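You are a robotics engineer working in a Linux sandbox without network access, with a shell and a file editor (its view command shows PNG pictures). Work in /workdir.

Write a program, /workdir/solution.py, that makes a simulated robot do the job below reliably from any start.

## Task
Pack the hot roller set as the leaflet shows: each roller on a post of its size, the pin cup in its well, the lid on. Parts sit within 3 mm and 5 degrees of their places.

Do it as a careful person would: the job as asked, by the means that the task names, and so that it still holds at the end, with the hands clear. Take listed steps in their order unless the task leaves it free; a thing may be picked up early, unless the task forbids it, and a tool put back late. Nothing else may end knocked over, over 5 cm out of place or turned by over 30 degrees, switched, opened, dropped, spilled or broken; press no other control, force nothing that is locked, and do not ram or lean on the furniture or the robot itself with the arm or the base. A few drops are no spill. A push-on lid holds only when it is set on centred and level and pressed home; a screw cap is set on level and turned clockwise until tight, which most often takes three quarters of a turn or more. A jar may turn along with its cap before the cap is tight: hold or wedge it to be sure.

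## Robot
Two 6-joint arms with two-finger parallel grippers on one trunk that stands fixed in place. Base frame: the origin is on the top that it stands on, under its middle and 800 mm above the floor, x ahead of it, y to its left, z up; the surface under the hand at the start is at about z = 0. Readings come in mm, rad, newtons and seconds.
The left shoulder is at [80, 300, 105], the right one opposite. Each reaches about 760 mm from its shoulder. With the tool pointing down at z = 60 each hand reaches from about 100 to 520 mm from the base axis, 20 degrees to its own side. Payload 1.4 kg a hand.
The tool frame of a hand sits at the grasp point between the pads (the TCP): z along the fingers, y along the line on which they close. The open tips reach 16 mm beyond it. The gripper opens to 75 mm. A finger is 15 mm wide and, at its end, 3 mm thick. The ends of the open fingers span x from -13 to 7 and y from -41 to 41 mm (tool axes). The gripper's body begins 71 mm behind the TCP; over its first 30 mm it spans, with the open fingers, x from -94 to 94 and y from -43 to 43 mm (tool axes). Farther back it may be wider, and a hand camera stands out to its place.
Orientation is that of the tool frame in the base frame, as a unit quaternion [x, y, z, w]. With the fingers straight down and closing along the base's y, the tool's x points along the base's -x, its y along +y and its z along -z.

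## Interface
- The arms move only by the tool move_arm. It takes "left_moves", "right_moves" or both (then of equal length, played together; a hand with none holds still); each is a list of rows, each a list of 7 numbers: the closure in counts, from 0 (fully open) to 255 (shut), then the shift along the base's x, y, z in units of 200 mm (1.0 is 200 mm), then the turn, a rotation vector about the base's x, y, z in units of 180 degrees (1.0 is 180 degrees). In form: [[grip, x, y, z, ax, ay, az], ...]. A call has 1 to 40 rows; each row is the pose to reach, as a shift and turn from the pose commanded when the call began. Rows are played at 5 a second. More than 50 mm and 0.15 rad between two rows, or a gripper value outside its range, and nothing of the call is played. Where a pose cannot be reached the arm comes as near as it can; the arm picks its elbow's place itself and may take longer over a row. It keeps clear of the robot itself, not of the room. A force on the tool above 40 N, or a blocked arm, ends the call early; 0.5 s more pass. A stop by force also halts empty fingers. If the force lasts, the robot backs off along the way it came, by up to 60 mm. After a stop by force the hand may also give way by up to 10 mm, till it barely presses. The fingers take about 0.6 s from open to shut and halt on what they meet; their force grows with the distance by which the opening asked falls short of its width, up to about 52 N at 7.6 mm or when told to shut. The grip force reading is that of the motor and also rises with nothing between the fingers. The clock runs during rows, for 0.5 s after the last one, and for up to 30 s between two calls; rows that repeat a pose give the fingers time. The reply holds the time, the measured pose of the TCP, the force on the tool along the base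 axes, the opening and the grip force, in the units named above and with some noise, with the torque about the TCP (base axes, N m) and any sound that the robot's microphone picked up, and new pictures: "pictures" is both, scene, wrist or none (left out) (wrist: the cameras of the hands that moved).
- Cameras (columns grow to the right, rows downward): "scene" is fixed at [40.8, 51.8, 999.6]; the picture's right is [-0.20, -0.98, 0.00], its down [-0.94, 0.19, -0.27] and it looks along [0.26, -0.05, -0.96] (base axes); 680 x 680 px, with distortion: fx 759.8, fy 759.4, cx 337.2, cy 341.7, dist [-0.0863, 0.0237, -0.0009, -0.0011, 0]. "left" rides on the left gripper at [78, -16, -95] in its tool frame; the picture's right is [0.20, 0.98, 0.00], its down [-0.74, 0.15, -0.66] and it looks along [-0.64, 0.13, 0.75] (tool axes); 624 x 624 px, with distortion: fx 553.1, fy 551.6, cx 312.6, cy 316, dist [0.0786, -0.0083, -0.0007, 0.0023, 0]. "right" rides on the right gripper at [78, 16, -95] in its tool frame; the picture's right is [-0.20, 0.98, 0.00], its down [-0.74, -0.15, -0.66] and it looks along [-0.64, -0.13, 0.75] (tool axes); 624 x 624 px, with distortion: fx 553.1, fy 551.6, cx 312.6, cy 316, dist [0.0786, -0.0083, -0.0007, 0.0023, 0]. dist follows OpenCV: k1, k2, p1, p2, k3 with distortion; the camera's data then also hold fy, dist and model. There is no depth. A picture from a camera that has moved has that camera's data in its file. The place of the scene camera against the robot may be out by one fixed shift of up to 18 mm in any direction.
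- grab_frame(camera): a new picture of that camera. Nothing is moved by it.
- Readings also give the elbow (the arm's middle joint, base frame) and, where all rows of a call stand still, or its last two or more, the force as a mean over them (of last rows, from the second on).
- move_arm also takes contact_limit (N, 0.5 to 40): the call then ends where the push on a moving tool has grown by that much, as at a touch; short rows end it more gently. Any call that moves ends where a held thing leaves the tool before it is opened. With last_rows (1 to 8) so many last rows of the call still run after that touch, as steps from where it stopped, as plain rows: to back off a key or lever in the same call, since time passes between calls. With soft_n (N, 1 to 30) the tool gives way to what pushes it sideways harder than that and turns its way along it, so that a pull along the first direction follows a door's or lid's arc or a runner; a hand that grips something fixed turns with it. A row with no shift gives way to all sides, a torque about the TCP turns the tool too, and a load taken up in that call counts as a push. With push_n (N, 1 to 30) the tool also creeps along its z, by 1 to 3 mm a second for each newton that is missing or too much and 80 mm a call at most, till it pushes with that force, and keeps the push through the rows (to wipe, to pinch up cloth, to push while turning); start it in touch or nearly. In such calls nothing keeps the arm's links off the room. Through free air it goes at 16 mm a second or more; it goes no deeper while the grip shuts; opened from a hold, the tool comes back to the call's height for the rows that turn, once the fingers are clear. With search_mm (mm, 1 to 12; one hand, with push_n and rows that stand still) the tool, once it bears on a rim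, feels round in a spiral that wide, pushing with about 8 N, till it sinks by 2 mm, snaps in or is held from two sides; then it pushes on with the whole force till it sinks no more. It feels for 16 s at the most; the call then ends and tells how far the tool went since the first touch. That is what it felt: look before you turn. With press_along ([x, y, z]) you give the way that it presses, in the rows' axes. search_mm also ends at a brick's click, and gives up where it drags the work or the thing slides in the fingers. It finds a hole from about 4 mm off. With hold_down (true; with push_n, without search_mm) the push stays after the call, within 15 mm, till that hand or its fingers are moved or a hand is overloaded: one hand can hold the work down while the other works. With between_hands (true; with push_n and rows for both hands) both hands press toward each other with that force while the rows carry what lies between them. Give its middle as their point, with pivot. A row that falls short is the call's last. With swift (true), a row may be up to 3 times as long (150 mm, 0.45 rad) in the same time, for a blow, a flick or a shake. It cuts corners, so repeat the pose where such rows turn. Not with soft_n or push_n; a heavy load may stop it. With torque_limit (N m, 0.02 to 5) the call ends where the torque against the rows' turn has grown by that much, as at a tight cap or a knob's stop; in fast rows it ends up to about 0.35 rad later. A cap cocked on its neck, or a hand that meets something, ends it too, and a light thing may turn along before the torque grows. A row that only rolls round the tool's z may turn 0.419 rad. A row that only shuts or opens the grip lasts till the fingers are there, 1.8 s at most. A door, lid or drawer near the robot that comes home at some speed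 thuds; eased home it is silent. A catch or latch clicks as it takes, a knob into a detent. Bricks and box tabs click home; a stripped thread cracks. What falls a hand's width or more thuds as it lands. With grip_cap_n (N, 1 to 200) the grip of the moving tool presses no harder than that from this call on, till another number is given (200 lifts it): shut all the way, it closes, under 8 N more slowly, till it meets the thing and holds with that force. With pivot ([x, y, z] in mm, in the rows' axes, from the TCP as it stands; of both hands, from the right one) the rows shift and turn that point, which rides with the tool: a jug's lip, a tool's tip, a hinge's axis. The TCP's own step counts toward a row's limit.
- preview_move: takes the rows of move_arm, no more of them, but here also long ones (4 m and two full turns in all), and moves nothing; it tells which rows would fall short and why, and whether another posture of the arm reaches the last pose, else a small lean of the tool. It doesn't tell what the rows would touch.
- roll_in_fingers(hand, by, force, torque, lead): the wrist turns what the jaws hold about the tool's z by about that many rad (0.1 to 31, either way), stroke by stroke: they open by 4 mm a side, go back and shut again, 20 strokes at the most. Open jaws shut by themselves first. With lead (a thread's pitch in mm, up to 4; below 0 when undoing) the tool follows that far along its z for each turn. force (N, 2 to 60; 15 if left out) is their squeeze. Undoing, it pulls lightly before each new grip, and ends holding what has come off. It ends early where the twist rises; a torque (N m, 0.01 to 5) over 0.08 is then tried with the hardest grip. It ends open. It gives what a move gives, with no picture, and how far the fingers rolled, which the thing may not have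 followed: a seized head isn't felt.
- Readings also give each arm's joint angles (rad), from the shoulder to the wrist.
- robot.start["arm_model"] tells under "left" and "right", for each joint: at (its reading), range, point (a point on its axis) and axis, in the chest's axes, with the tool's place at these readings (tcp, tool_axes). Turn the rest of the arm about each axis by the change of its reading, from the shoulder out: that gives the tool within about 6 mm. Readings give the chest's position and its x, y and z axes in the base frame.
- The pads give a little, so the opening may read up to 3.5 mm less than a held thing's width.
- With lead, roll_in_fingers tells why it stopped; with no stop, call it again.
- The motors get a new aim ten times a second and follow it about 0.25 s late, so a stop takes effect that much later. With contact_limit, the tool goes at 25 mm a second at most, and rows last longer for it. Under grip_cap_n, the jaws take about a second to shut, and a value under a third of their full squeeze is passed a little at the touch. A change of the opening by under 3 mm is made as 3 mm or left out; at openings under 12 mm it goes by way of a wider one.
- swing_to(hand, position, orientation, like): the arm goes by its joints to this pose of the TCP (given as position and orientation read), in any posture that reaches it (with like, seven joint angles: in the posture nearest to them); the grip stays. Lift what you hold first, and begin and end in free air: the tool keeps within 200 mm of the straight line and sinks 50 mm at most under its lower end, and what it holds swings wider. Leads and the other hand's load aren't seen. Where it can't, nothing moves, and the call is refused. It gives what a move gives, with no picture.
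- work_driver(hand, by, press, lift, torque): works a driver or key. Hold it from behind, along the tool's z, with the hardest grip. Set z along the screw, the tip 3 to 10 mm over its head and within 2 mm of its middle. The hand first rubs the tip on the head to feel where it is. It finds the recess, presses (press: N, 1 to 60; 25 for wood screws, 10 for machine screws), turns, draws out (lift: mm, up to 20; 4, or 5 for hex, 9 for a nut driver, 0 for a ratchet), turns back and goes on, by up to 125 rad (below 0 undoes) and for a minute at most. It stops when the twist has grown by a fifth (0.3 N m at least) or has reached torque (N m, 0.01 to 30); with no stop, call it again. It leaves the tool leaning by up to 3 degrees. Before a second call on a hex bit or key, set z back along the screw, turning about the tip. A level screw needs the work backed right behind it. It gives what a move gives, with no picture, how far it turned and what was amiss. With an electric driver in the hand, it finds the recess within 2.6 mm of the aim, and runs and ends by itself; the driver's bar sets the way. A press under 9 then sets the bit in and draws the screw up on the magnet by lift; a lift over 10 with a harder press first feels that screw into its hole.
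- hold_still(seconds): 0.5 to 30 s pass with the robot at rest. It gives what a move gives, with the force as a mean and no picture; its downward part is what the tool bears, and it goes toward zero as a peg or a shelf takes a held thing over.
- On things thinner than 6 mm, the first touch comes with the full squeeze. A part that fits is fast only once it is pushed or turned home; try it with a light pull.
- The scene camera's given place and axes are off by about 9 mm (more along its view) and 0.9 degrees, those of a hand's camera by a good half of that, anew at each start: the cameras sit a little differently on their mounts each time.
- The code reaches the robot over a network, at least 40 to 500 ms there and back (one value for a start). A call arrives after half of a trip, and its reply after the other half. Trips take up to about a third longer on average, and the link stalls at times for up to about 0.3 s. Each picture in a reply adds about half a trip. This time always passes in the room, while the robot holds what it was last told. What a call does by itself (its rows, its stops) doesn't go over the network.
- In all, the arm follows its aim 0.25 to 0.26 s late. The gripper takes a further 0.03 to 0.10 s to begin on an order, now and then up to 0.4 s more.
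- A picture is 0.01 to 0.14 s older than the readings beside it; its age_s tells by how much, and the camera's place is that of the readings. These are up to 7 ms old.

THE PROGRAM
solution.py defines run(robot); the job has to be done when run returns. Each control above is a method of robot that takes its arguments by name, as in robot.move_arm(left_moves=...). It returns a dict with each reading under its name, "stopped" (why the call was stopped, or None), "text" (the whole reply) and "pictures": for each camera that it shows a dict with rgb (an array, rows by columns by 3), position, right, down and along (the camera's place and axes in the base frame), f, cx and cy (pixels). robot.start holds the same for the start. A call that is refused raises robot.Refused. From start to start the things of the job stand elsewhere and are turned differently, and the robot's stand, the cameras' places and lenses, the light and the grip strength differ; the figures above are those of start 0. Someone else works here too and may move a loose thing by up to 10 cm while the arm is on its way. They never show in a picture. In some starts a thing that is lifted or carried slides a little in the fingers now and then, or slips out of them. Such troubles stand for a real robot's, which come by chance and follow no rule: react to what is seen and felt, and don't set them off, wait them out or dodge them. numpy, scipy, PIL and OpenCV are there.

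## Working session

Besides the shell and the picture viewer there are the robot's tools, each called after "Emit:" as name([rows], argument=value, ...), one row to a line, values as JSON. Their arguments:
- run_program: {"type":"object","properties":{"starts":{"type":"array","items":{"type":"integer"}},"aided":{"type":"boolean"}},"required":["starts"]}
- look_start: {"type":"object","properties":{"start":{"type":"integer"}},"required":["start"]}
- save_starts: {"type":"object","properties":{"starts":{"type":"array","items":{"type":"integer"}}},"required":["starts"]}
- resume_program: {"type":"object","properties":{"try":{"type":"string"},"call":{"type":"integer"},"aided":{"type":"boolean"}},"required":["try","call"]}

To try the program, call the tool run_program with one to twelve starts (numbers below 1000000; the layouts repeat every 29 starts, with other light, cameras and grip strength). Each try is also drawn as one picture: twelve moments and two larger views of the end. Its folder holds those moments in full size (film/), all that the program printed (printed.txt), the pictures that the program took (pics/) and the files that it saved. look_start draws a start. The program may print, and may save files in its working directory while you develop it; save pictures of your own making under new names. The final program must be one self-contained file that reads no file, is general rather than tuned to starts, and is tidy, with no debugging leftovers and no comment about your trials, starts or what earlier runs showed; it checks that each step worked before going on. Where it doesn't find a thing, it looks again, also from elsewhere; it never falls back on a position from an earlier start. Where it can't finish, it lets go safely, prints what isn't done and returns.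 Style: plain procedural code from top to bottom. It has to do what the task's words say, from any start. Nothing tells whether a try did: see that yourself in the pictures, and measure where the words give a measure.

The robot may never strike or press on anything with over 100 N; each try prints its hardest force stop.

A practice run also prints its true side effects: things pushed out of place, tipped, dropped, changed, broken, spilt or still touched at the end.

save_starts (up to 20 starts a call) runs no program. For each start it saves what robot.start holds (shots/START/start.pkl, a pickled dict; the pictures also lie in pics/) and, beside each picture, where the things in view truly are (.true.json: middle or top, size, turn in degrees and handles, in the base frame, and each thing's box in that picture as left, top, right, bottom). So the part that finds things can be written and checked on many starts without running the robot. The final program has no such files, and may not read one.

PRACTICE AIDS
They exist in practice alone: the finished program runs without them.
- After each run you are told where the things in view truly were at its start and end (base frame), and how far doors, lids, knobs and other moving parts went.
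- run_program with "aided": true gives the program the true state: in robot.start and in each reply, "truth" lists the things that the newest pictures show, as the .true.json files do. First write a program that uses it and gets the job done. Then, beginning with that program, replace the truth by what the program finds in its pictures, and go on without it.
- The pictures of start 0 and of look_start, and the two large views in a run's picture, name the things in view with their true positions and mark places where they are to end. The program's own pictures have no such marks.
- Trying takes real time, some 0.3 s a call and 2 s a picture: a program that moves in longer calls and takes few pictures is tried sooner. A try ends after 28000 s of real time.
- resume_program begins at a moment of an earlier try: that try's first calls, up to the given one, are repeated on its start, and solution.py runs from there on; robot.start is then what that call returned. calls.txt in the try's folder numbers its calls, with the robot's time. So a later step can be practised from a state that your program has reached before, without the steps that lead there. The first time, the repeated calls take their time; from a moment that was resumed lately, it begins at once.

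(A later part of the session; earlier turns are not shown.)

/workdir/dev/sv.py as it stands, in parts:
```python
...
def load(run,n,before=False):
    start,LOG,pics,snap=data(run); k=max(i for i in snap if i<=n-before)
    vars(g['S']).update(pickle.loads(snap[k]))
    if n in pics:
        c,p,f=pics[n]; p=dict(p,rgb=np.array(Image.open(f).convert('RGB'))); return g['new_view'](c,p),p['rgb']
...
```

```bash
cd /workdir/dev; sed -n 430,484p p1.py; cat hook.py; cat drop.py; cat mock.py
```

```text
    if kind == "lid":
        return [block(np.subtract(LID_HALF, 0.6), 0, LID_HEIGHT), block((30, 5), LID_HEIGHT, HANDLE_TOP - 1),
                block(np.subtract(HANDLE_HALF, 0.9), HANDLE_FOOT + 0.9, HANDLE_TOP - 0.9)]
    return [block(MAT_HALF, -MAT_HEIGHT, -1.5)]


def finger_corners(width):
    """Cross-sections of both fingers from the tip to the gripper's body, in the tool frame."""
    sections = ((13.1, -5, 7.7, 2.2), (-13.6, -28, 7.7, 6.7), (-64, -72, 8.3, 27.5))
    return np.array([[[(x, side * (width / 2 + y), z) for x in (far, near) for y in (0, thick)]
                      for z, far, near, thick in sections] for side in (1, -1)])


def placed(planes, T):
    return np.array(planes) @ inverse(T)


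def rod(a, b, radius):
    axis = unit(b - a)
    tilt = unit(np.cross((0, 0, 1), axis)) * np.arccos(axis[2])
    return placed([column(radius, -radius, np.linalg.norm(b - a) + radius)], pose(a, tilt))


def arm_solids(hand):
    arm, tool = S.arms[hand], where(hand)
    fingers = [hull(finger[n:n + 2]) for finger in finger_corners(arm.width) for n in (0, 1)]
    joints = carry(where(hand + " base"), forward(arm, true_joints(arm, arm.q))[2])
    return np.concatenate([placed(fingers + [GRIPPER_BODY], tool),
                           *(rod(a, b, 38) for a, b in zip(joints[1:4], joints[2:5]))])


SOLIDS = {kind_of(name): np.array(solids(kind_of(name))) for name in THINGS}
GRIPPER_BODY = placed([block((40, 55), -190, -64)], pose((-44, 0, 0)))[0]


# ---------------------------------------------------------------------------- pictures

def ramp(value, low, high):
    return np.clip((value - low) / (high - low), 0, 1)


def colour_maps(rgb):
    """How well each pixel suits each colour; hues are judged round a slightly blue grey."""
    smooth = cv2.GaussianBlur(rgb.astype(np.float32), (0, 0), 0.7)
    red, green, blue = np.moveaxis(np.log(smooth + 12), 2, 0)
    chroma = (red - green - 0.01) + 1j * (blue - green - 0.06)
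    strength = np.abs(chroma)
    hues = [ramp(strength, 0.05, 0.15) * ramp(np.abs(np.angle(chroma * np.exp(-1j * hue * DEG))) / DEG, wide + 12, wide)
            for hue, wide in ((62, 20), (22, 13), (185, 28), (-1, 25))]
    white = ramp(smooth.min(2), 95, 165) * ramp(strength, 0.26, 0.16)
    tinted = ramp(0.83 * chroma.real + 0.55 * chroma.imag, 0.04, 0.1)
    dark = ramp(smooth.max(2), 100, 55)
    return np.dstack([*hues, white, 1 - white, tinted, dark, 1 - dark]).astype(np.float32)




# ---- development hook
import pickle as _pk, time as _tm, traceback as _tb
_LOG, _TR = [], []
np.set_printoptions(precision=1, suppress=True, linewidth=200)
def _t(*a): _TR.append(f"[{len(_LOG)}] " + ' '.join(str(x) for x in a))
def _tw(T): v = to_twist(T); return np.r_[v[:3], np.degrees(v[3:])]
def _strip(r):
    d = {k: v for k, v in r.items() if k != 'pictures'}
    d['pictures'] = {c: {k: v for k, v in p.items() if k != 'rgb'} for c, p in (r.get('pictures') or {}).items()}
    return d
_SNAP = {}
def _snap(): return _pk.dumps({k: v for k, v in vars(S).items() if k != 'robot'})
class _Rob:
    def __init__(s, r): s.r = r; s.start = r.start; s.Refused = r.Refused
    def __getattr__(s, k):
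        def f(**a):
            if k == 'grab_frame' or (_LOG and _LOG[-1][0] == 'grab_frame'): _SNAP[len(_LOG)] = _snap()
            r = getattr(s.r, k)(**a); _LOG.append((k, a, _strip(r)))
            if r.get('stopped'): _t('STOPPED', r['stopped'])
            for l in r['text'].split('\n'):
                if l and k != 'preview_move' and not l.startswith(('time_s', 'left_', 'right_', 'chest', 'taken', 'head pan')) and 'joints allow' not in l: _t('TEXT', l[:200])
            return r
        return f
def _wrap(name, show):
    f = globals()[name]
    def g(*a, **k):
        try: r = f(*a, **k)
        except Setback as e:
            if not getattr(e, 'told', 0): _t('SETBACK in', name, e); e.told = 1
            raise
        show(r, *a, **k); return r
    globals()[name] = g
_FIT = []; _IN_STOCK = []
_ts = take_stock
def take_stock(*a, **k):
    _IN_STOCK.append(1); _ts(*a, **k); _IN_STOCK.clear()
_wrap('fit', lambda r, v, n: _FIT.append((n, r)))
def _m(n, m): return f"{n[0]}{n[-1]}:{m.count}/{m.support:.2f}/{m.weakest:.2f}/{-1 if m.colour is None else m.colour:.1f}".replace('0.', '.')
def _sh_look(v, cam, skip=None):
    _t('look', cam, 'ok', ' '.join(n[0] + n[-1] for n, s in v.shows.items() if s), 'BAD', ' '.join(_m(n, m) for n, m in dict(_FIT).items() if m and v.shows.get(n) is False))
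_wrap('look', _sh_look)
def _sh_follow(r, v, n, *al):
    if al and n != 'case' and (r is False or not _IN_STOCK): _t('follow', n, r, _m(*_FIT[-1]) if _FIT[-1][1] else None, S.frames[n].parent, _tw(S.frames[n].pose) if S.frames[n].parent not in HANDS else _inhand(n))
def _inhand(n):
    T = S.frames[n].pose; z = T[:3, 2]
    return np.r_[T[:3, 3], np.degrees([np.arctan2(z[0], -z[2]), np.arcsin(z[1])]), np.degrees(np.arcsin(T[1, 0])) * (kind_of(n) not in SIZES)]
_wrap('follow', _sh_follow)
def _last(h):
    r = next(r for k, a, r in reversed(_LOG) if h + '_force' in r); return f"F{np.array(r[h + '_force'])} w{r[h + '_gripper_width']} t{r['time_s']}"
def _err(h, g): T = where(h); return np.r_[T[:3, 3] - g[:3, 3], np.degrees(to_twist(inverse(g) @ T)[3:])]
_wrap('glide', lambda r, h, g, *a, **k: _t('  glide', 'PRESS' if k.get('pressing') else '', g[:3, 3], 'err', _err(h, g), _last(h)))
_wrap('travel', lambda r, h, g, *a, **k: _t('travel', h, g[:3, 3], 'err', _err(h, g), _last(h)))
def _sh_settle(r, h, g, tol, point=None, *a):
    p = g[:3, 3] if point is None else point
    _t('  settle', 'err', _tw(pose(-p) @ where(h) @ inverse(g) @ pose(p)), 'sag', np.degrees(S.arms[h].sag), _last(h))
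_wrap('settle', _sh_settle)
_wrap('dip', lambda r, n, home, d: _t('  DIP', _tw(inverse(home) @ where(n)), _last(S.frames[n].parent)))
_wrap('grip', lambda r, h, *a, **k: _t('grip', a, _last(h)))
_wrap('plan', lambda j, n: _t('plan', n, None) if j is None else _t('plan', n, where(n)[:3, 3], j.hand, f'cost {j.cost:.1f} gap {j.gap} pitch {np.degrees(np.arccos(-j.hold[2, 2])):.0f}', None if j.stop_at is None else _tw(j.stop_at)))
_wrap('take_stock', lambda r, v, **k: _t('stock', v.camera, 'missing', ' '.join(n[0] + n[-1] for n in missing()), 'mat' in S.frames, 'packed', _np()))
def _np(): return sum(is_packed(n) for n in THINGS[2:])
_wrap('find', lambda r, v, names: names and any(n in S.frames for n in names) and _t('find', v.camera, ' '.join(f"{n[0]}{n[-1]}{where(n)[:3, 3].round().astype(int).tolist()}{'LYING' * int(where(n)[2, 2] < .5)}".replace(' ', '') for n in names if n in S.frames)))
_wrap('tell_ends', lambda r, n: _t('ENDS', n, where(n)[:3, 2]))
_wrap('recover', lambda r: _t('RECOVERED'))
_wrap('get_bearings', lambda r: _t('SEARCHED'))
_wrap('look_over_case', lambda r, n: None)
_wrap('calibrate', lambda r, n: None)
_wrap('advance', lambda r, n: None)
for _n in ('take', 'seat', 'set_down'): _wrap(_n, lambda r, *a, _n=_n: _t('==', _n, getattr(a[0], 'name', a[0]), r, [held_by(h) for h in HANDS]))
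_run = run
def run(robot):
    t = _tm.process_time()
    try: _run(_Rob(robot))
    except Exception: _t(_tb.format_exc()); print(_tb.format_exc()[-90:])
    finally:
        _t('packed', _np(), 'cpu', round(_tm.process_time() - t), {n: _tw(where(n)).round(1).tolist() for n in ('case', 'cup', 'lid') if n in S.frames})
        print('calls', len(_LOG), 'pics', sum(k == 'grab_frame' for k, a, r in _LOG), 'packed', _np(), 'setbacks', sum('SETBACK' in x for x in _TR))
        open('trace.txt', 'w').write('\n'.join(_TR) + '\n'); _pk.dump((_strip(robot.start), _LOG), open('log.pkl', 'wb'))
        _SNAP[len(_LOG)] = _snap(); __import__('gzip').open('snap.pkl', 'wb').write(_pk.dumps(_SNAP))

# ---- practice only: let things fall
_DROP = dict(p=0.35, done=set(), lo=0.0, hi=1.0, kinds=None)
_travel = travel
def travel(hand, goal):
    name = held_by(hand); d = _DROP
    d.setdefault('rng', np.random.default_rng(int(abs(S.robot.start['left_position'][2]) * 10)))
    if not name or name in d['done'] or np.linalg.norm((inverse(where('case')) @ goal)[:2, 3]) > 150: return _travel(hand, goal)
    d['done'].add(name)
    if d['rng'].random() > d['p'] or (d['kinds'] and kind_of(name) not in d['kinds']): return _travel(hand, goal)
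    path, rest = [joints_now(hand)], route(hand, goal)
    for q in rest: path += between(hand, path[-1], q, 33)
    k = int(d['rng'].uniform(d['lo'], d['hi']) * len(path))
    for first in range(1, k + 1, 30): play(hand, path[first:min(first + 30, k + 1)])
    _t('DROP', name, where(name)[:3, 3], (inverse(where('case')) @ where(name))[:3, 3]); print('DROP', name, (inverse(where('case')) @ where(name))[:3, 3].round())
    grip(hand, GRIP_WIDTH[kind_of(name)] + 8); S.robot.hold_still(seconds=0.6); grip(hand, 0, 20)
    raise Setback('dropped')
"""kinematic mock: python3 mock.py [-v] [-d dropchance] [-m] starts..."""
import sys,pickle,json,glob,copy,io,contextlib,os
os.environ['OMP_NUM_THREADS']=os.environ['OPENBLAS_NUM_THREADS']='1'
import numpy as np
args=sys.argv[1:]; V='-v' in args; MOVE='-m' in args; DROP=float(args[args.index('-d')+1]) if '-d' in args else 0
if '-d' in args: del args[args.index('-d'):args.index('-d')+2]
def one(i):
    g={'__name__':'sol'}; src=''.join(open(f'/workdir/dev/p{k}.py').read() for k in (1,2,3)); exec(src,g); exec(open('/workdir/dev/tu.py').read(),g)
    G=g['SimpleNamespace'](**g); S=G.S; rng=np.random.default_rng(i); pose,inv,DEG,kind_of=G.pose,G.inverse,G.DEG,G.kind_of
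    s=pickle.load(open(f'/workdir/shots/{i%29}/start.pkl','rb')); tr=json.load(open(glob.glob(f"/workdir/shots/{i%29}/pics/*scene.true.json")[0]))['things']
    W=G.truth_poses(tr); W['lid']=W['case']@pose((0,-265,0),(0,0,0))
    for n in G.ROLLERS:
        if n not in W: W[n]=pose((111,34,0),(0,0,8*DEG+i//29*np.pi))@G.stances('medium')[1][0]
    held={h:None for h in G.HANDS}; st=dict(calls=0,hits=[],drops=0,moved=not MOVE)
    def tool(h,q=None):
        a=S.arms[h]; return pose(a.base)@G.forward(a,Q[h] if q is None else q)[0]
    def true(n):
        for h,x in held.items():
            if x and x[0]==n: return tool(h)@x[1]
        return W[n]
    _sf=g['see_fingers']; g['see_fingers']=lambda *a:0; G.begin(G.SimpleNamespace(start=s)); g['see_fingers']=_sf; M={k:f.pose.copy() for k,f in S.frames.items()}
    def cam(c): c=c.split()[0]; return M['scene camera'] if c=='scene' else tool(c)@M[c+' camera']
    def solids(*wo): return {n:G.placed(G.OBSTACLES[kind_of(n)],true(n)) for n in W if n not in wo and n!='mat'}
    def scatter(n,centre,r,lying):
        k=kind_of(n)
        for _ in range(200):
            p=np.r_[centre[:2]+rng.uniform(-r,r,2),0]; p[2]=5*((abs(p[0]-303)<149)&(abs(p[1]-W['mat'][1,3])<394))
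            T=pose(p,(0,0,rng.uniform(0,6.3) if k!='lid' else rng.normal(0,.2)))@G.stances(k)[int(lying and k in G.SIZES)][0]
            if 60<p[0]<430 and G.gaps(G.carry(T,G.BULK[k]),np.concatenate(list(solids(n).values())+[[G.column(70,0,99,*a.base[:2]) for a in S.arms.values()]])).min()>3: W[n]=T; return
            r+=1
    g['true_joints']=lambda arm,q:q+arm.offsets; g['BACKLASH']=np.zeros(6); g['DEAD_BAND']=np.zeros(6)
    def view(c,p=None):
        p=s['pictures'][c]; return G.SimpleNamespace(camera=c+' camera',size=np.array(p['rgb'].shape[1::-1]),focal=(p['f'],p['f']),centre=(p['cx'],p['cy']),distortion=[0]*4)
    g['new_view']=view
    def fit(v,name):
        if name in G.HANDS: return G.SimpleNamespace(pose=G.relation(v.camera,name)[0],weight=np.zeros((6,6)),pull=np.zeros(6),count=99,support=1,weakest=1,colour=1)
        exp,slope=G.relation(v.camera,name); sp=slope@S.cov@slope.T; k=kind_of(name)
        if len(G.in_sight(v,name,exp,G.outline(name,inv(exp)[:3,3]),G.blockers(v,name)))<25: return None
        for n in W:
            if kind_of(n)==k:
                for sym in ([np.eye(4)] if k in('case',) else [np.eye(4),G.about('z',np.pi)]):
                    seen=inv(cam(v.camera))@true(n)@sym
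                    if k in G.SIZES: D=inv(seen)@exp; seen=seen@G.about('z',np.arctan2(D[1,0]-D[0,1],D[0,0]+D[1,1]))
                    e=G.to_twist(inv(exp)@seen)
                    if e@np.linalg.solve(sp+np.diag([1,1,1,4e-4,4e-4,4e-4]),e)<16:
                        return G.SimpleNamespace(pose=seen,weight=np.diag([4,4,4,1e4,1e4,1e4*(k not in G.SIZES)]),pull=np.zeros(6),count=99,support=.9,weakest=.9,colour=.9)
        return G.SimpleNamespace(pose=exp,weight=np.zeros((6,6)),pull=np.zeros(6),count=99,support=.2,weakest=.1,colour=0)
    g['fit']=fit; g['tell_ends']=lambda n:(S.ends_known.add(n))
    g['guesses']=lambda v,k:[G.where(v.camera)@inv(cam(v.camera))@W[n] for n in W if kind_of(n)==k and W[n][2,3]<30 and (abs(G.project(v,(inv(cam(v.camera))@W[n])[:3,3])-v.size/2)<.45*v.size).all() and not any(x and x[0]==n for x in held.values())]
    Q={h:np.array(s[h+'_joint angles'])[G.JOINTS] for h in G.HANDS}; WID={h:75. for h in G.HANDS}; CMD={}
    def reply(stop=None):
        r=dict(stopped=stop,text='',time_s=0,pictures={})
        for h in G.HANDS: r[h+'_joint angles']=np.insert(Q[h],2,0); r[h+'_gripper_width']=WID[h]; r[h+'_force']=[0,0,0]
        return r
    class R:
        start=s; Refused=RuntimeError
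        def grab_frame(_,camera): return dict(text="",pictures={camera:{}})
        def move_arm(_,**a):
            st['calls']+=1; h='left' if 'left_moves' in a else 'right'; rows=np.array(a[h+'_moves']); arm=S.arms[h]
            first=CMD.get(h,G.forward(arm,Q[h])[0]); assert 1<=len(rows)<=40,len(rows); assert np.isfinite(rows).all(); assert (rows[:,0]>=0).all() and (rows[:,0]<=255).all()
            Ts=pose(first[:3,3]+200*rows[:,1:4],np.pi*rows[:,4:])@pose((0,0,0),G.to_twist(first)[3:]); prev=first
            for T in Ts:
                d=G.to_twist(inv(prev)@T); prev=T
                if np.linalg.norm(d[:3])>50 or np.linalg.norm(d[3:])>.15: raise RuntimeError('row too long %s'%d)
            want=75*(1-rows[0,0]/255)
            if want<WID[h] and not held[h]:
                for n in W:
                    k=kind_of(n)
                    if k in G.GRIP_WIDTH and want<G.GRIP_WIDTH[k]:
                        B=G.carry(inv(tool(h))@W[n],G.BULK[k] if k!='lid' else np.array([[0,0,99.]]))
                        if (np.hypot(B[:,0],B[:,2])<22).any() and abs(B[:,1].mean())<8: held[h]=(n,inv(tool(h))@W[n])
            if held[h] and want>G.GRIP_WIDTH[kind_of(held[h][0])]:
                n=held[h][0]; T=true(n); held[h]=None; W[n]=T
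                for seat in G.seats(kind_of(n)):
                    m=(inv(W['case']@seat)@T)[:3,3]
                    if np.linalg.norm(m)<6: W[n]=T@pose(-m*(0,0,1))
            WID[h]=G.GRIP_WIDTH[kind_of(held[h][0])] if held[h] else want
            for T in Ts:
                q=G.backward(arm,T); q=q+2*np.pi*np.round((Q[h]-q)/2/np.pi)
                if not G.leeway(h,q)>-0.04: st['hits'].append(('limit',st['calls'],h,np.degrees(q).round().tolist()))
                Q[h]=np.where(np.isfinite(q),q,Q[h]); CMD[h]=T; n=held[h] and held[h][0]
                pts=G.carry(tool(h),G.hand_points(WID[h]))
                if n: pts2=G.carry(true(n),G.BULK[kind_of(n)])
                for o,pl in solids(n).items():
                    if G.gaps(pts,pl).min()<-2 and not (n=='lid'): st['hits'].append(('hand',st['calls'],o))
                    if n and o!='case' and n!='lid' and G.gaps(pts2,pl).min()<-1: st['hits'].append((n,st['calls'],o))
                if pts[:,2].min()<0: st['hits'].append(('table',st['calls']))
                if n and n!='lid' and true(n)[2,3]>60 and rng.random()<DROP:
                    p=true(n)[:3,3]; held[h]=None; scatter(n,p,60,True); st['drops']+=1; WID[h]=0; CMD.pop(h); return reply('left the tool')
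                if not st['moved'] and not n and st['calls']>8:
                    for o in W:
                        if kind_of(o) in G.GRIP_WIDTH and W[o][2,3]<20 and np.linalg.norm(W[o][:3,3]+(0,0,50)-tool(h)[:3,3])<70 and rng.random()<.1:
                            scatter(o,W[o][:3,3],70,False); st['moved']=True; break
            return reply()
    exec(open('/workdir/dev/hook.py').read().replace("open('trace.txt', 'w')",f"open('/tmp/trace{i}.txt', 'w')").replace("; _pk.dump((_strip(robot.start), _LOG), open('log.pkl', 'wb'))","").replace("__import__('gzip')","#").replace("_SNAP[len(_LOG)] = _snap(); #","#"),g)
    out=io.StringIO()
    with contextlib.redirect_stdout(out): g['run'](R())
    ok=sum(any(np.linalg.norm((inv(W['case']@x)@true(n))[:3,3])<3 for x in G.seats(kind_of(n))) for n in G.THINGS[2:])
    print(i,'OK' if ok==11 else f'FAIL{ok}','drops',st['drops'],'hits',len(st['hits']),st['hits'][:3],'|',out.getvalue().replace('\n','; ').replace('Setback: ','')[-300:],flush=True)
from multiprocessing import Pool
with Pool(2) as p: p.map(one,[int(a) for a in args if a[0]!='-'],1)
```

View /workdir/runs/022_start76/film/11_558s.png

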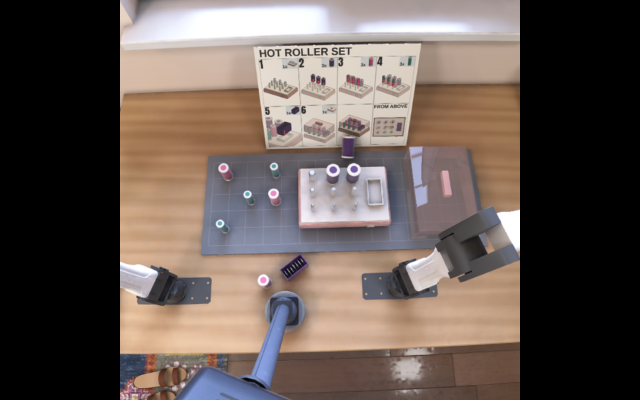

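```bash
cd /workdir/dev; export OMP_NUM_THREADS=1 OPENBLAS_NUM_THREADS=1; time python3 mock.py 0 1 2>&1 | tail -20; head -30 /tmp/trace0.txt | cut -c1-220; cat tu.py; sed -n 372,402p p1.py
```

```text
1 OK drops 0 hits 0 [] | The set is packed.; calls 212 pics 59 packed 11 setbacks 0; 
0 OK drops 0 hits 0 [] | The set is packed.; calls 206 pics 57 packed 11 setbacks 0; 
[1] travel right [ 166.1 -591.3  180. ] err [ 0.1  0.   0.  -0.  -0.  -0. ] F[0 0 0] w75.0 t0
[2] travel left [238.   46.  285.4] err [-0.1 -0.  -0.  -0.   0.   0. ] F[0 0 0] w75.0 t0
[3] find left camera ce[303,-100,5]
[3] find left camera l1[223,90,5] l2[303,230,5] l3[383,160,5] m1[223,160,5] m2[303,90,5] m3[383,230,5] s1[223,230,5] s2[383,90,5] s3[303,160,5] cp[181,-30,5]
[3] stock left camera missing ld True packed 0
[5] travel left [261.8  -2.1 190. ] err [ 0. -0.  0. -0. -0. -0.] F[0 0 0] w75.0 t0
[6] look left ok ce mt BAD 
[7] travel left [170.9 -91.5 190. ] err [-0.  0.  0. -0.  0. -0.] F[0 0 0] w75.0 t0
[8] look left ok ce mt BAD 
[9] travel left [341.  -25.6 190. ] err [ 0.  -0.1 -0.  -0.  -0.   0. ] F[0 0 0] w75.0 t0
[10] look left ok ce mt BAD 
[12] travel left [166.1 591.3 180. ] err [-0.  0.  0. -0. -0.  0.] F[0 0 0] w75.0 t0
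[13] travel right [ 278.3 -141.6  160. ] err [ 0.1  0.1 -0.   0.  -0.  -0. ] F[0 0 0] w75.0 t0
[14] look right ok ce mt BAD 
[15] travel right [314.6 -67.  160. ] err [-0.  -0.1 -0.   0.  -0.   0. ] F[0 0 0] w75.0 t0
[16] look right ok ce mt l1 l2 l3 m2 m3 s2 s3 BAD 
[17] travel right [262.8 -47.  160. ] err [ 0.1  0.   0.  -0.   0.  -0. ] F[0 0 0] w75.0 t0
[18] look right ok ce mt m2 s2 BAD 
[19] travel right [229.4 -46.7 288.5] err [ 0.2 -0.   0.  -0.   0.   0. ] F[0 0 0] w75.0 t0
[20] stock right camera missing ld True packed 0
[21] travel right [222.8 142.7 284.1] err [ 0.1  0.   0.  -0.   0.   0. ] F[0 0 0] w75.0 t0
[22] stock right camera missing ld True packed 0
[24] travel right [ 166.1 -591.3  180. ] err [ 0.  0. -0.  0. -0. -0.] F[0 0 0] w75.0 t0
[26] travel left [ 118.2 -104.8  282.2] err [-0. -0.  0.  0.  0.  0.] F[0 0 0] w75.0 t0
[27] stock left camera missing ld True packed 0
[29] travel left [166.1 591.3 180. ] err [-0.  -0.1 -0.  -0.   0.  -0. ] F[0 0 0] w75.0 t0
[30] travel right [ 299.4 -325.7  268.3] err [ 0.  -0.1 -0.  -0.   0.   0. ] F[0 0 0] w75.0 t0
[31] find right camera ld[303,-365,5]
[31] stock right camera missing  True packed 0
[31] SEARCHED
from PIL import Image, ImageDraw
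import pickle, time, json, glob
np.set_printoptions(precision=2,suppress=True,linewidth=190)
def truth_poses(truth):
    out={}; n={k:0 for k in SIZES}
    for t in truth:
        if 'size' not in t: continue
        p=np.array(t['centre'],float); nm=t['name']; yaw=np.radians(t['yaw'])
        if nm=='roller case': out['case']=pose((p[0],p[1],5),(0,0,yaw+np.pi/2))
        if 'mat' in nm: out['mat']=pose((p[0],p[1],5),(0,0,yaw+np.pi/2))
        if 'hair roller' in nm:
            k=kind_of(nm); n[k]+=1
            if t['tilt']<3: out[f'{k} roller {n[k]}']=pose((p[0],p[1],t['foot_top_z'][0]))
        if nm=='pin cup': out['cup']=pose((p[0],p[1],p[2]-20),(0,0,yaw+np.pi/2))
        if 'lid' in nm: out['lid']=pose((p[0],p[1],p[2]-53),(0,0,yaw))
    return out
def overlay(view,rgb,names=None,k=1.5,poses={}):
    im=cv2.resize(rgb,None,fx=k,fy=k,interpolation=cv2.INTER_CUBIC)
    for name in names or [n for n in S.frames if n in THINGS or n+' camera'==view.camera]:
        seen=poses.get(name,relation(view.camera,name)[0]); e,uv,nrm,_=edges_in_sight(view,name,seen,blockers(view,name))
        for u,n in zip(uv,nrm):
            t=n[::-1]*(1,-1)*1.5; a=((u+.5)*k-.5+t)*16; b=((u+.5)*k-.5-t)*16
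            cv2.line(im,tuple(a.astype(int)),tuple(b.astype(int)),(0,255,0),1,cv2.LINE_AA,4)
    return im
def sheet(ims,cols,path='/tmp/a.png',size=None,labels=None):
    size=size or ims[0].shape[0]; rows=-(-len(ims)//cols); out=Image.new('RGB',(cols*size,rows*size)); d=ImageDraw.Draw(out)
    for i,im in enumerate(ims):
        out.paste(Image.fromarray(im).resize((size,size),Image.LANCZOS),(i%cols*size,i//cols*size))
        if labels: d.text((i%cols*size+3,i//cols*size+3),str(labels[i]),fill='yellow')
    out.save(path)
def fmt(m): return 'None' if m is None else f"n{m.count} q{m.support:.2f} w{m.weakest:.2f} c{-1 if m.colour is None else m.colour:.2f}"
def tw(T): v=to_twist(T); return np.r_[v[:3],np.degrees(v[3:])]

def skin(kind):
    """Samples of the colours on and around a thing."""
    up = (0, 0, 1)
    if kind in SIZES:
        colour, flange, disc = ROLLER_COLOUR[kind], FLANGE_RADIUS[kind], DISC_RADIUS[kind]
        around = ring(0, 0, 0, 1, 10)[:, :3]
        parts = [patch([ring(0, 0, 62, disc / 2, 6)], up, colour),
                 patch([ring(0, 0, 62, (disc + flange) / 2, 8)], up, WHITE),
                 patch([ring(0, 0, 0, (disc + flange) / 2, 8)], (0, 0, -1), WHITE)]
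        parts += [patch([around * BODY_RADIUS[kind] + (0, 0, z)], around, colour) for z in (11, 24, 38, 51)]
        parts += [patch([around * flange + (0, 0, z)], around, WHITE) for z in (2, 60)]
    elif kind == "case":
        parts = [patch(rim(0, PLATE_TOP, (68, 108), 28), up, WHITE), patch(rim(0, 0, (112, 140), 50), up, DULL),
                 *walls((85, 125), [20], 28, SALMON)]
    elif kind == "cup":
        parts = [patch(rim(0, CUP_HEIGHT, (30, 13.5), 9), up, PURPLE), *walls(CUP_HALF, [10, 30], 14, PURPLE)]
    elif kind == "lid":
        parts = [patch(rim(0, HANDLE_TOP, (31, 4), 6), up, SALMON), *walls(HANDLE_HALF, [99], 14, SALMON),
                 patch(rim(0, LID_HEIGHT, (112, 72), 14) + rim(0, LID_HEIGHT, (75, 40), 14), up, TINTED)]
    elif kind in HANDS:
        w = S.arms[kind].width / 2
        parts = [patch([(7.7, side * (w + y), z) for side in (1, -1) for z in (8, 0, -8, -16)], (1, 0, -1), colour)
                 for y, colour in ((1.5, DARK), (10, LIGHT))]
        parts += [patch([(-5 - z, side * (w - y), 13 - 1.15 * z) for side in (1, -1) for z in (3, 9, 15, 21)],
                        (1, 0, -1), colour) for y, colour in ((-2, DARK), (3, LIGHT))]
    else:
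        parts = [np.zeros((0, 7))]
    return np.vstack(parts)


real	0m14.015s
user	0m27.001s
sys	0m0.382s
```

```bash
cd /workdir/dev; export OMP_NUM_THREADS=1 OPENBLAS_NUM_THREADS=1; time python3 mock.py -m $(seq 0 28) 2>&1 | cut -c1-260
```

```text
1 OK drops 0 hits 0 [] | The set is packed.; calls 212 pics 59 packed 11 setbacks 0; 
0 OK drops 0 hits 0 [] | the large roller 2 is not where it was; The set is packed.; calls 215 pics 59 packed 11 setbacks 1; 
2 OK drops 0 hits 0 [] | the large roller 3 is not where it was; The set is packed.; calls 216 pics 61 packed 11 setbacks 1; 
3 OK drops 0 hits 0 [] | the large roller 3 is not where it was; The set is packed.; calls 221 pics 62 packed 11 setbacks 1; 
4 OK drops 0 hits 0 [] | The set is packed.; calls 212 pics 60 packed 11 setbacks 0; 
5 OK drops 0 hits 20 [('hand', 25, 'large roller 1'), ('hand', 25, 'large roller 1'), ('hand', 25, 'large roller 1')] | the fingers do not close rightly on the large roller 1; The set is packed.; calls 211 pics 60 packed 11 setbacks 1; 
6 OK drops 0 hits 0 [] | the fingers do not close rightly on the large roller 2; the large roller 2 is not where it was; The set is packed.; calls 216 pics 59 packed 11 setbacks 2; 
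7 OK drops 0 hits 0 [] | the fingers do not close rightly on the large roller 3; the large roller 3 is not where it was; The set is packed.; calls 216 pics 61 packed 11 setbacks 2; 
8 OK drops 0 hits 13 [('hand', 40, 'large roller 3'), ('hand', 41, 'large roller 3'), ('hand', 41, 'large roller 3')] | the fingers do not close rightly on the large roller 2; The set is packed.; calls 216 pics 61 packed 11 setbacks 1; 
9 OK drops 0 hits 0 [] | The set is packed.; calls 206 pics 57 packed 11 setbacks 0; 
10 OK drops 0 hits 0 [] | The set is packed.; calls 206 pics 60 packed 11 setbacks 0; 
11 OK drops 0 hits 0 [] | the large roller 3 is not where it was; The set is packed.; calls 214 pics 61 packed 11 setbacks 1; 
12 OK drops 0 hits 13 [('hand', 21, 'large roller 2'), ('hand', 22, 'large roller 2'), ('hand', 22, 'large roller 2')] | the fingers do not close rightly on the large roller 3; The set is packed.; calls 209 pics 60 packed 11 setbacks 1; 
13 OK drops 0 hits 0 [] | the fingers do not close rightly on the large roller 1; the large roller 1 is not where it was; The set is packed.; calls 217 pics 61 packed 11 setbacks 2; 
14 OK drops 0 hits 0 [] | the fingers do not close rightly on the large roller 3; the large roller 3 is not where it was; The set is packed.; calls 222 pics 62 packed 11 setbacks 2; 
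15 OK drops 0 hits 0 [] | The set is packed.; calls 210 pics 60 packed 11 setbacks 0; 
16 OK drops 0 hits 0 [] | The set is packed.; calls 210 pics 60 packed 11 setbacks 0; 
17 OK drops 0 hits 0 [] | out of reach; The set is packed.; calls 223 pics 62 packed 11 setbacks 1; 
18 OK drops 0 hits 0 [] | The set is packed.; calls 202 pics 58 packed 11 setbacks 0; 
19 OK drops 0 hits 0 [] | the large roller 1 is not where it was; The set is packed.; calls 215 pics 61 packed 11 setbacks 1; 
20 OK drops 0 hits 0 [] | the fingers do not close rightly on the large roller 3; the large roller 3 is not where it was; The set is packed.; calls 221 pics 62 packed 11 setbacks 2; 
21 OK drops 0 hits 0 [] | the large roller 3 is not where it was; The set is packed.; calls 215 pics 61 packed 11 setbacks 1; 
22 OK drops 0 hits 0 [] | The set is packed.; calls 208 pics 58 packed 11 setbacks 0; 
23 OK drops 0 hits 0 [] | the large roller 2 is not where it was; The set is packed.; calls 211 pics 61 packed 11 setbacks 1; 
24 OK drops 0 hits 0 [] | the fingers do not close rightly on the large roller 1; the large roller 1 is not where it was; The set is packed.; calls 224 pics 62 packed 11 setbacks 2; 
25 OK drops 0 hits 0 [] | the large roller 3 is not where it was; The set is packed.; calls 214 pics 61 packed 11 setbacks 1; 
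26 OK drops 0 hits 0 [] | the large roller 1 is not where it was; The set is packed.; calls 211 pics 60 packed 11 setbacks 1; 
27 OK drops 0 hits 0 [] | the fingers do not close rightly on the large roller 3; the large roller 3 is not where it was; The set is packed.; calls 223 pics 62 packed 11 setbacks 2; 
28 FAIL2 drops 0 hits 0 [] | er hand can get at what is due: large; neither hand can get at what is due: large; neither hand can get at what is due: large; Not done: large roller 1, medium roller 1, medium roller 2, medium roller 3, small roller 1, small rolle
real	3m56.042s
user	7m25.300s
sys	0m5.265s
```

```bash
cd /workdir/dev; . ./T.sh; cat T.sh; grep -n -i "reach\|TEXT\|SETBACK\|DROP" ../runs/022_start77/trace.txt | cut -c1-240
```

```text
T () 
{ 
    grep -v "^ \|Traceback\|run_path" ../runs/$1/trace.txt | awk -F'[][]' -v a=$2 -v b=$3 '$2>=a && $2<=b' | cut -c1-${4:-160}
}
120:[89] TEXT right hand out of reach, approached as far as the arm can: row 4 (row 4: the arm would meet the robot's body; short by 4.0 mm and 0.0 rad)
121:[89] SETBACK in glide out of reach
130:[94] TEXT right hand out of reach, approached as far as the arm can: row 2 (row 2: the arm would meet the robot's body; short by 7.0 mm and 0.0 rad)
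131:[94] SETBACK in glide out of reach
147:[105] DROP medium roller 3 [ 76.2   9.4 122.1] [-219.9  -42.5  117.3]
148:[106] TEXT heard: thud
150:[108] SETBACK in grip the medium roller 3 has left the fingers
```

```bash
cd /workdir/dev; grep -n "plan\|find\|SETBACK" /tmp/trace28.txt | cut -c1-260 | head -30; . ./T.sh; sed -n 108,146p ../runs/022_start77/trace.txt | cut -c1-200
```

```text
3:[3] find left camera ce[303,50,5]
4:[3] find left camera l1[223,240,5] m1[303,240,5] s1[383,240,5] cp[119,184,3]
20:[20] find right camera ld[303,-215,5]
23:[22] find right camera l2[383,310,5] m2[223,310,5] m3[383,380,5] s2[303,310,5]
32:[34] find right camera l3[303,380,5] s3[223,380,5]
35:[34] plan large roller 1 [223. 240.   5.] left cost 1.0 gap 9 pitch 10 None
36:[34] plan large roller 2 [383. 310.   5.] left cost 0.8 gap 9 pitch 10 None
37:[34] plan large roller 3 [303. 380.   5.] left cost 0.8 gap 9 pitch 10 None
42:[38] SETBACK in take the large roller 1 is not where it was
46:[43] find right camera l1[161,308,5]
49:[43] plan large roller 1 None
50:[43] plan large roller 2 [383. 310.   5.] left cost 0.8 gap 9 pitch 10 None
51:[43] plan large roller 3 [303. 380.   5.] left cost 0.8 gap 9 pitch 10 None
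75:[59] plan large roller 1 None
76:[59] plan large roller 3 [303. 380.   5.] left cost 0.7 gap 9 pitch 15 None
99:[73] plan large roller 1 None
103:[77] SETBACK in advance neither hand can get at what is due: large
105:[77] plan large roller 1 None
108:[79] SETBACK in advance neither hand can get at what is due: large
110:[79] plan large roller 1 None
113:[81] SETBACK in advance neither hand can get at what is due: large
115:[81] plan large roller 1 None
118:[83] SETBACK in advance neither hand can get at what is due: large
120:[83] plan large roller 1 None
123:[85] SETBACK in advance neither hand can get at what is due: large
125:[85] plan large roller 1 None
128:[87] SETBACK in advance neither hand can get at what is due: large
[81] grip (43.0,) F[ 0.2  0.7 -0.6] w43.1 t240.0
[83] look left ok ce mt l3 ld BAD 
[83] follow large roller 2 True l2:142/.75/.72/.9 case [ 44.  -24.8  44.6  -0.1  -0.2 -39.9]
[83] == seat large roller 2 True [None, None]
[83] plan medium roller 1 [297.1 242.4   4.9] left cost 0.7 gap 9 pitch 10 None
[83] plan medium roller 2 [377.4 382.    4.9] left cost 0.7 gap 9 pitch 10 None
[83] plan medium roller 3 [ 39.7 158.1   0. ] right cost 2.0 gap 9 pitch 20 None
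[85] travel left [166.1 591.1 180. ] err [-0.2  2.8  1.3  0.1 -0.3 -0.1] F[-0.1  0.8  0.3] w43.1 t252.2
[87] travel right [ 39.7 158.   90. ] err [-0.3 -2.  -2.4 -0.   0.4  0.3] F[-0.1 -1.1 -0.9] w47.0 t264.7
[88] look right ok mt s3 BAD 
[88] follow medium roller 3 True m3:139/.78/.75/.9 None [ 40.4 157.7  -0.    0.2  -0.1  -0. ]
[88]   settle err [-1.5  0.3  3.9 -0.   0.4  0.2] sag [-0.  -0.1 -0.1  0.  -0.  -0. ] F[-0.1 -1.1 -0.9] w47.0 t264.7
[89] TEXT right hand out of reach, approached as far as the arm can: row 4 (row 4: the arm would meet the robot's body; short by 4.0 mm and 0.0 rad)
[89] SETBACK in glide out of reach
[90] RECOVERED
[90] plan medium roller 1 [297.1 242.1   4.9] left cost 1.1 gap 9 pitch 10 None
[90] plan medium roller 2 [377.5 381.6   4.9] left cost 1.1 gap 9 pitch 10 None
[90] plan medium roller 3 [ 40.4 157.7  -0. ] right cost 2.1 gap 9 pitch 15 None
[91] travel right [ 40.3 157.5  90. ] err [-1.5 -1.4 -0.9  0.8  0.3 -0.3] F[ 1.  -5.5 -1.8] w47.0 t274.6
[92] look right ok  BAD 
[92] follow medium roller 3 True m3:142/.77/.75/.9 None [ 39.9 159.1  -0.    0.2  -0.   -0. ]
[93]   settle err [-0.3 -0.4 -5.8  0.7 -1.1  0.4] sag [-0.1  0.2 -1.1  1.1 -0.3 -0.2] F[ 0.  -2.  -0.9] w47.0 t276.5
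[94] TEXT right hand out of reach, approached as far as the arm can: row 2 (row 2: the arm would meet the robot's body; short by 7.0 mm and 0.0 rad)
[94] SETBACK in glide out of reach
[95] RECOVERED
[95] plan medium roller 1 [297.2 242.1   4.9] left cost 1.1 gap 9 pitch 10 None
[95] plan medium roller 2 [377.6 381.6   4.9] left cost 1.1 gap 9 pitch 10 None
[95] plan medium roller 3 [ 39.9 159.1  -0. ] left cost 2.9 gap 9 pitch 10 None
[97] travel right [ 166.1 -591.5  180. ] err [ 1.3  0.7 -6.  -0.2  1.1 -0.2] F[ 2.2 -4.6  2.9] w47.0 t292.4
[99] travel left [ 39.9 158.9  90. ] err [-1.3  0.7  2.7  0.7 -0.6 -0.2] F[-0.3  0.   0.7] w47.0 t303.5
[100] look left ok mt cp BAD ce:134/.48/.45/.9
[100] follow medium roller 3 True m3:142/.77/.74/.9 None [ 39.9 157.2   0.1  -0.1   0.   -0. ]
[100] stock left camera missing  True packed 3
[101]   settle err [-0.7  0.8  0.8  2.1  0.2 -0.1] sag [-0.  -0.  -0.1 -0.3 -0.   0. ] F[-1.2  1.  -1. ] w47.0 t307.9
[102]   glide  [ 41.4 157.8  50.2] err [-0.6 -1.   1.5  0.2 -0.5 -0.2] F[ 0.3 -1.3  1.3] w47.0 t310.0
[102]   settle err [-0.6 -1.   1.5 -0.5 -0.2  0.1] sag [-0.1  0.1 -0.1 -0.3 -0.1 -0.1] F[ 0.3 -1.3  1.3] w47.0 t310.0
[103] grip (0, 28) F[0.6 0.7 0.4] w27.4 t312.1
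[104]   glide  [ 40.5 156.9  76.6] err [-0.4 -0.4 -0.5  0.4 -0.3  0.1] F[-0.6  0.3  2. ] w27.4 t314.0
[104] == take medium roller 3 None ['medium roller 3', None]
```

```bash
cd /workdir/runs; ls | wc -l; grep -l . */printed.txt | while read f; do grep -H -i "setback\|moved" $f | grep -v "setbacks 0" | cut -c1-170; done | tail -60; cat 020_start68/printed.txt; ls 020_start68
```

```text
55
012_start40/printed.txt:Setback: the lid is not where it was
012_start40/printed.txt:Setback: the lid is not where it was
012_start40/printed.txt:Setback: the lid is not where it was
012_start40/printed.txt:Setback: the lid is not where it was
012_start40/printed.txt:Setback: the lid is not where it was
012_start40/printed.txt:calls 253 pics 73 packed 10 setbacks 6
014_start42/printed.txt:calls 47 pics 18 packed 0 setbacks 1
014_start53/printed.txt:calls 83 pics 27 packed 0 setbacks 1
014_start58/printed.txt:calls 47 pics 18 packed 0 setbacks 1
016_start42/printed.txt:Setback: the cup does not go in
016_start42/printed.txt:calls 69 pics 13 packed 11 setbacks 1
019_start62/printed.txt:Setback: out of reach
019_start62/printed.txt:calls 251 pics 63 packed 11 setbacks 1
019_start63/printed.txt:Setback: the large roller 2 is not where it was
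019_start63/printed.txt:calls 243 pics 63 packed 11 setbacks 1
019_start65/printed.txt:Setback: the large roller 3 is not where it was
019_start65/printed.txt:Setback: neither hand can get at what is due: large
019_start65/printed.txt:Setback: neither hand can get at what is due: large
019_start65/printed.txt:Setback: neither hand can get at what is due: large
019_start65/printed.txt:Setback: out of reach
019_start65/printed.txt:Setback: out of reach
019_start65/printed.txt:Setback: out of reach
019_start65/printed.txt:Setback: out of reach
019_start65/printed.txt:Setback: out of reach
019_start65/printed.txt:Setback: out of reach
019_start65/printed.txt:calls 256 pics 62 packed 7 setbacks 12
019_start67/printed.txt:Setback: stopped in row 28 (right hand): the held thing left the tool; the commanded pose is now the measured one
019_start67/printed.txt:Setback: the lid does not go in
019_start67/printed.txt:calls 345 pics 73 packed 11 setbacks 2
020_start72/printed.txt:Setback: the lid is not to be found
020_start72/printed.txt:Setback: out of reach
020_start72/printed.txt:calls 325 pics 85 packed 11 setbacks 2
020_start75/printed.txt:Setback: out of reach
020_start75/printed.txt:Setback: out of reach
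020_start75/printed.txt:calls 257 pics 64 packed 11 setbacks 2
022_start76/printed.txt:Setback: the large roller 3 has left the fingers
022_start76/printed.txt:Setback: neither hand can get at what is due: large
022_start76/printed.txt:Setback: neither hand can get at what is due: large
022_start76/printed.txt:Setback: neither hand can get at what is due: large
022_start76/printed.txt:Setback: neither hand can get at what is due: large
022_start76/printed.txt:Setback: neither hand can get at what is due: large
022_start76/printed.txt:Setback: neither hand can get at what is due: large
022_start76/printed.txt:calls 163 pics 48 packed 2 setbacks 7
022_start77/printed.txt:Setback: out of reach
022_start77/printed.txt:Setback: out of reach
022_start77/printed.txt:Setback: the medium roller 3 has left the fingers
022_start77/printed.txt:calls 305 pics 67 packed 11 setbacks 3
022_start78/printed.txt:Setback: neither hand can get at what is due: large
022_start78/printed.txt:Setback: neither hand can get at what is due: large
022_start78/printed.txt:Setback: neither hand can get at what is due: large
022_start78/printed.txt:Setback: neither hand can get at what is due: large
022_start78/printed.txt:Setback: neither hand can get at what is due: large
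022_start78/printed.txt:Setback: neither hand can get at what is due: large
022_start78/printed.txt:calls 66 pics 18 packed 2 setbacks 6
022_start79/printed.txt:Setback: the medium roller 3 has left the fingers
022_start79/printed.txt:Setback: the medium roller 1 has left the fingers
022_start79/printed.txt:Setback: the small roller 1 has left the fingers
022_start79/printed.txt:Setback: the small roller 2 has left the fingers
022_start79/printed.txt:Setback: stopped in row 3 (right hand): the held thing left the tool; the commanded pose is now the measured one
022_start79/printed.txt:calls 351 pics 78 packed 11 setbacks 5
The set is packed.
calls 226 pics 59 packed 11 setbacks 0
calls.txt
film
film.png
log.pkl
pics
printed.txt
snap.pkl
solution.py
trace.txt
```

```bash
cd /workdir/dev; cat > z1.py <<'E'
import pickle,sys,numpy as np
from scipy.spatial.transform import Rotation as R
np.set_printoptions(precision=1,suppress=True,linewidth=200)
for run in sys.argv[1:]:
    st,log=pickle.load(open(f'../runs/{run}/log.pkl','rb'))
    cmd={h:[np.array(st[h+'_position'],float),R.from_quat(st[h+'_orientation'])] for h in ('left','right')}
    out=[]; 
    for n,(k,a,r) in enumerate(log):
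        if k!='move_arm': continue
        h='left' if 'left_moves' in a else 'right'; row=np.array(a[h+'_moves'][-1])
        cmd[h]=[cmd[h][0]+200*row[1:4],R.from_rotvec(np.pi*row[4:])*cmd[h][1]]
        if r['stopped']: cmd[h]=[np.array(r[h+'_position'],float),R.from_quat(r[h+'_orientation'])]
        oor=[l for l in r['text'].split('\n') if 'out of reach' in l]
        out.append((n+1,h,np.array(r[h+'_position'])-cmd[h][0],np.degrees((R.from_quat(r[h+'_orientation'])*cmd[h][1].inv()).as_rotvec()),oor))
    print(run)
    for h in ('left','right'):
        o=[x for x in out if x[1]==h]; show=set()
        for i,x in enumerate(o):
            if x[4]: show|=set(range(max(0,i-2),min(len(o),i+5)))
        for i in sorted(show): print(*o[i][:4],o[i][4][0][55:] if o[i][4] else '')
E
python3 z1.py 022_start77 020_start75 020_start72 019_start62
```

```text
022_start77
86 right [ 0.3 -1.3  1.5] [-0.  -0.1 -0.2] 
87 right [-0.7 -1.1 -3.1] [-0.4  0.1  0.1] 
89 right [-1.2 -0.9 12.5] [0.  0.1 0.2] an: row 4 (row 4: the arm would meet the robot's body; short by 4.0 mm and 0.0 rad)
90 right [-2.7 -2.1  2.9] [-0.9 -0.1  0.1] 
91 right [-1.7 -2.6  8.8] [-0.1 -0.6  0.1] 
93 right [-0.5 -1.5  5.1] [-0.3 -0.3 -0.3] 
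94 right [-1.7 -3.9 25.9] [-0.1 -1.3  0.2] an: row 2 (row 2: the arm would meet the robot's body; short by 7.0 mm and 0.0 rad)
95 right [-0.9 -4.1 15.6] [-0.9 -1.1 -0.1] 
96 right [-1.  -3.4 18.6] [-0.7  1.1  0.1] 
97 right [ 0.7 -4.6 15.6] [1.8 1.1 0.3] 
117 right [-1.9 -4.6 18.3] [-0.6  1.3 -1. ] 
020_start75
192 right [-0.8  0.2 -2. ] [-0.2  0.2  0.2] 
194 right [ 0.  -0.  -0.6] [-0.1 -0.2 -0.5] 
196 right [ 0.3  0.5 34.6] [ 0.1  0.  -0.1] an: row 1 (row 1: the arm would meet the robot's body; short by 4.0 mm and 0.0 rad)
197 right [-0.3 -0.9 28.8] [-0.8 -0.1  0.2] 
198 right [ 0.2 -0.6 30.6] [-0.6 -0.1  0.3] 
200 right [-0.2 -2.4 48.6] [-1.4 -0.4  0.4] an: row 3 (row 3: the arm would meet the robot's body; short by 4.0 mm and 0.0 rad)
201 right [-0.8 -5.  43.5] [-1.8 -0.   0.3] 
202 right [-0.8 -4.  45.4] [-1.8 -0.   0.5] 
204 right [-0.1 -3.4 45.7] [-1.8  0.1  0.4] 
205 right [-0.7 -3.7 46.3] [-1.5  0.   0.4] 
020_start72
269 right [ 0.3  0.9 -1.4] [0.  0.  0.1] 
271 right [ 1.1 -0.3 -1.2] [ 0.  -0.1  0.1] 
273 right [ 1.3  0.6 18.5] [ 0.2 -0.2  0.2] an: row 3 (row 3: the arm would meet the robot's body; short by 4.0 mm and 0.0 rad)
274 right [-0.6 -1.8 14.3] [-0.6 -0.2  0.3] 
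275 right [-0.5 -1.1 15.2] [-0.6 -0.2 -0.2] 
277 right [-0.  -1.9 15. ] [-0.8  0.2  0. ] 
278 right [-1.3 -1.4 13.7] [-0.9  0.1  0.3] 
019_start62
197 right [-0.7  0.  -2.5] [-0.2  0.3  0.2] 
199 right [ 0.  -0.8 -1.1] [-0.2  0.  -0.2] 
201 right [-1.4  0.1 35.6] [ 0.3 -0.2  0.3] an: row 1 (row 1: the arm would meet the robot's body; short by 5.0 mm and 0.0 rad)
202 right [-1.7  0.2 35.4] [ 0.3 -0.2  0.3] 
203 right [-1.8 -1.5 32.1] [-0.1 -0.2  0.6] 
204 right [-2.3 -2.3 33.1] [0.1 0.3 0.7] 
205 right [-2.7 -1.4 33.1] [ 0.3 -0.   0.9] 
```

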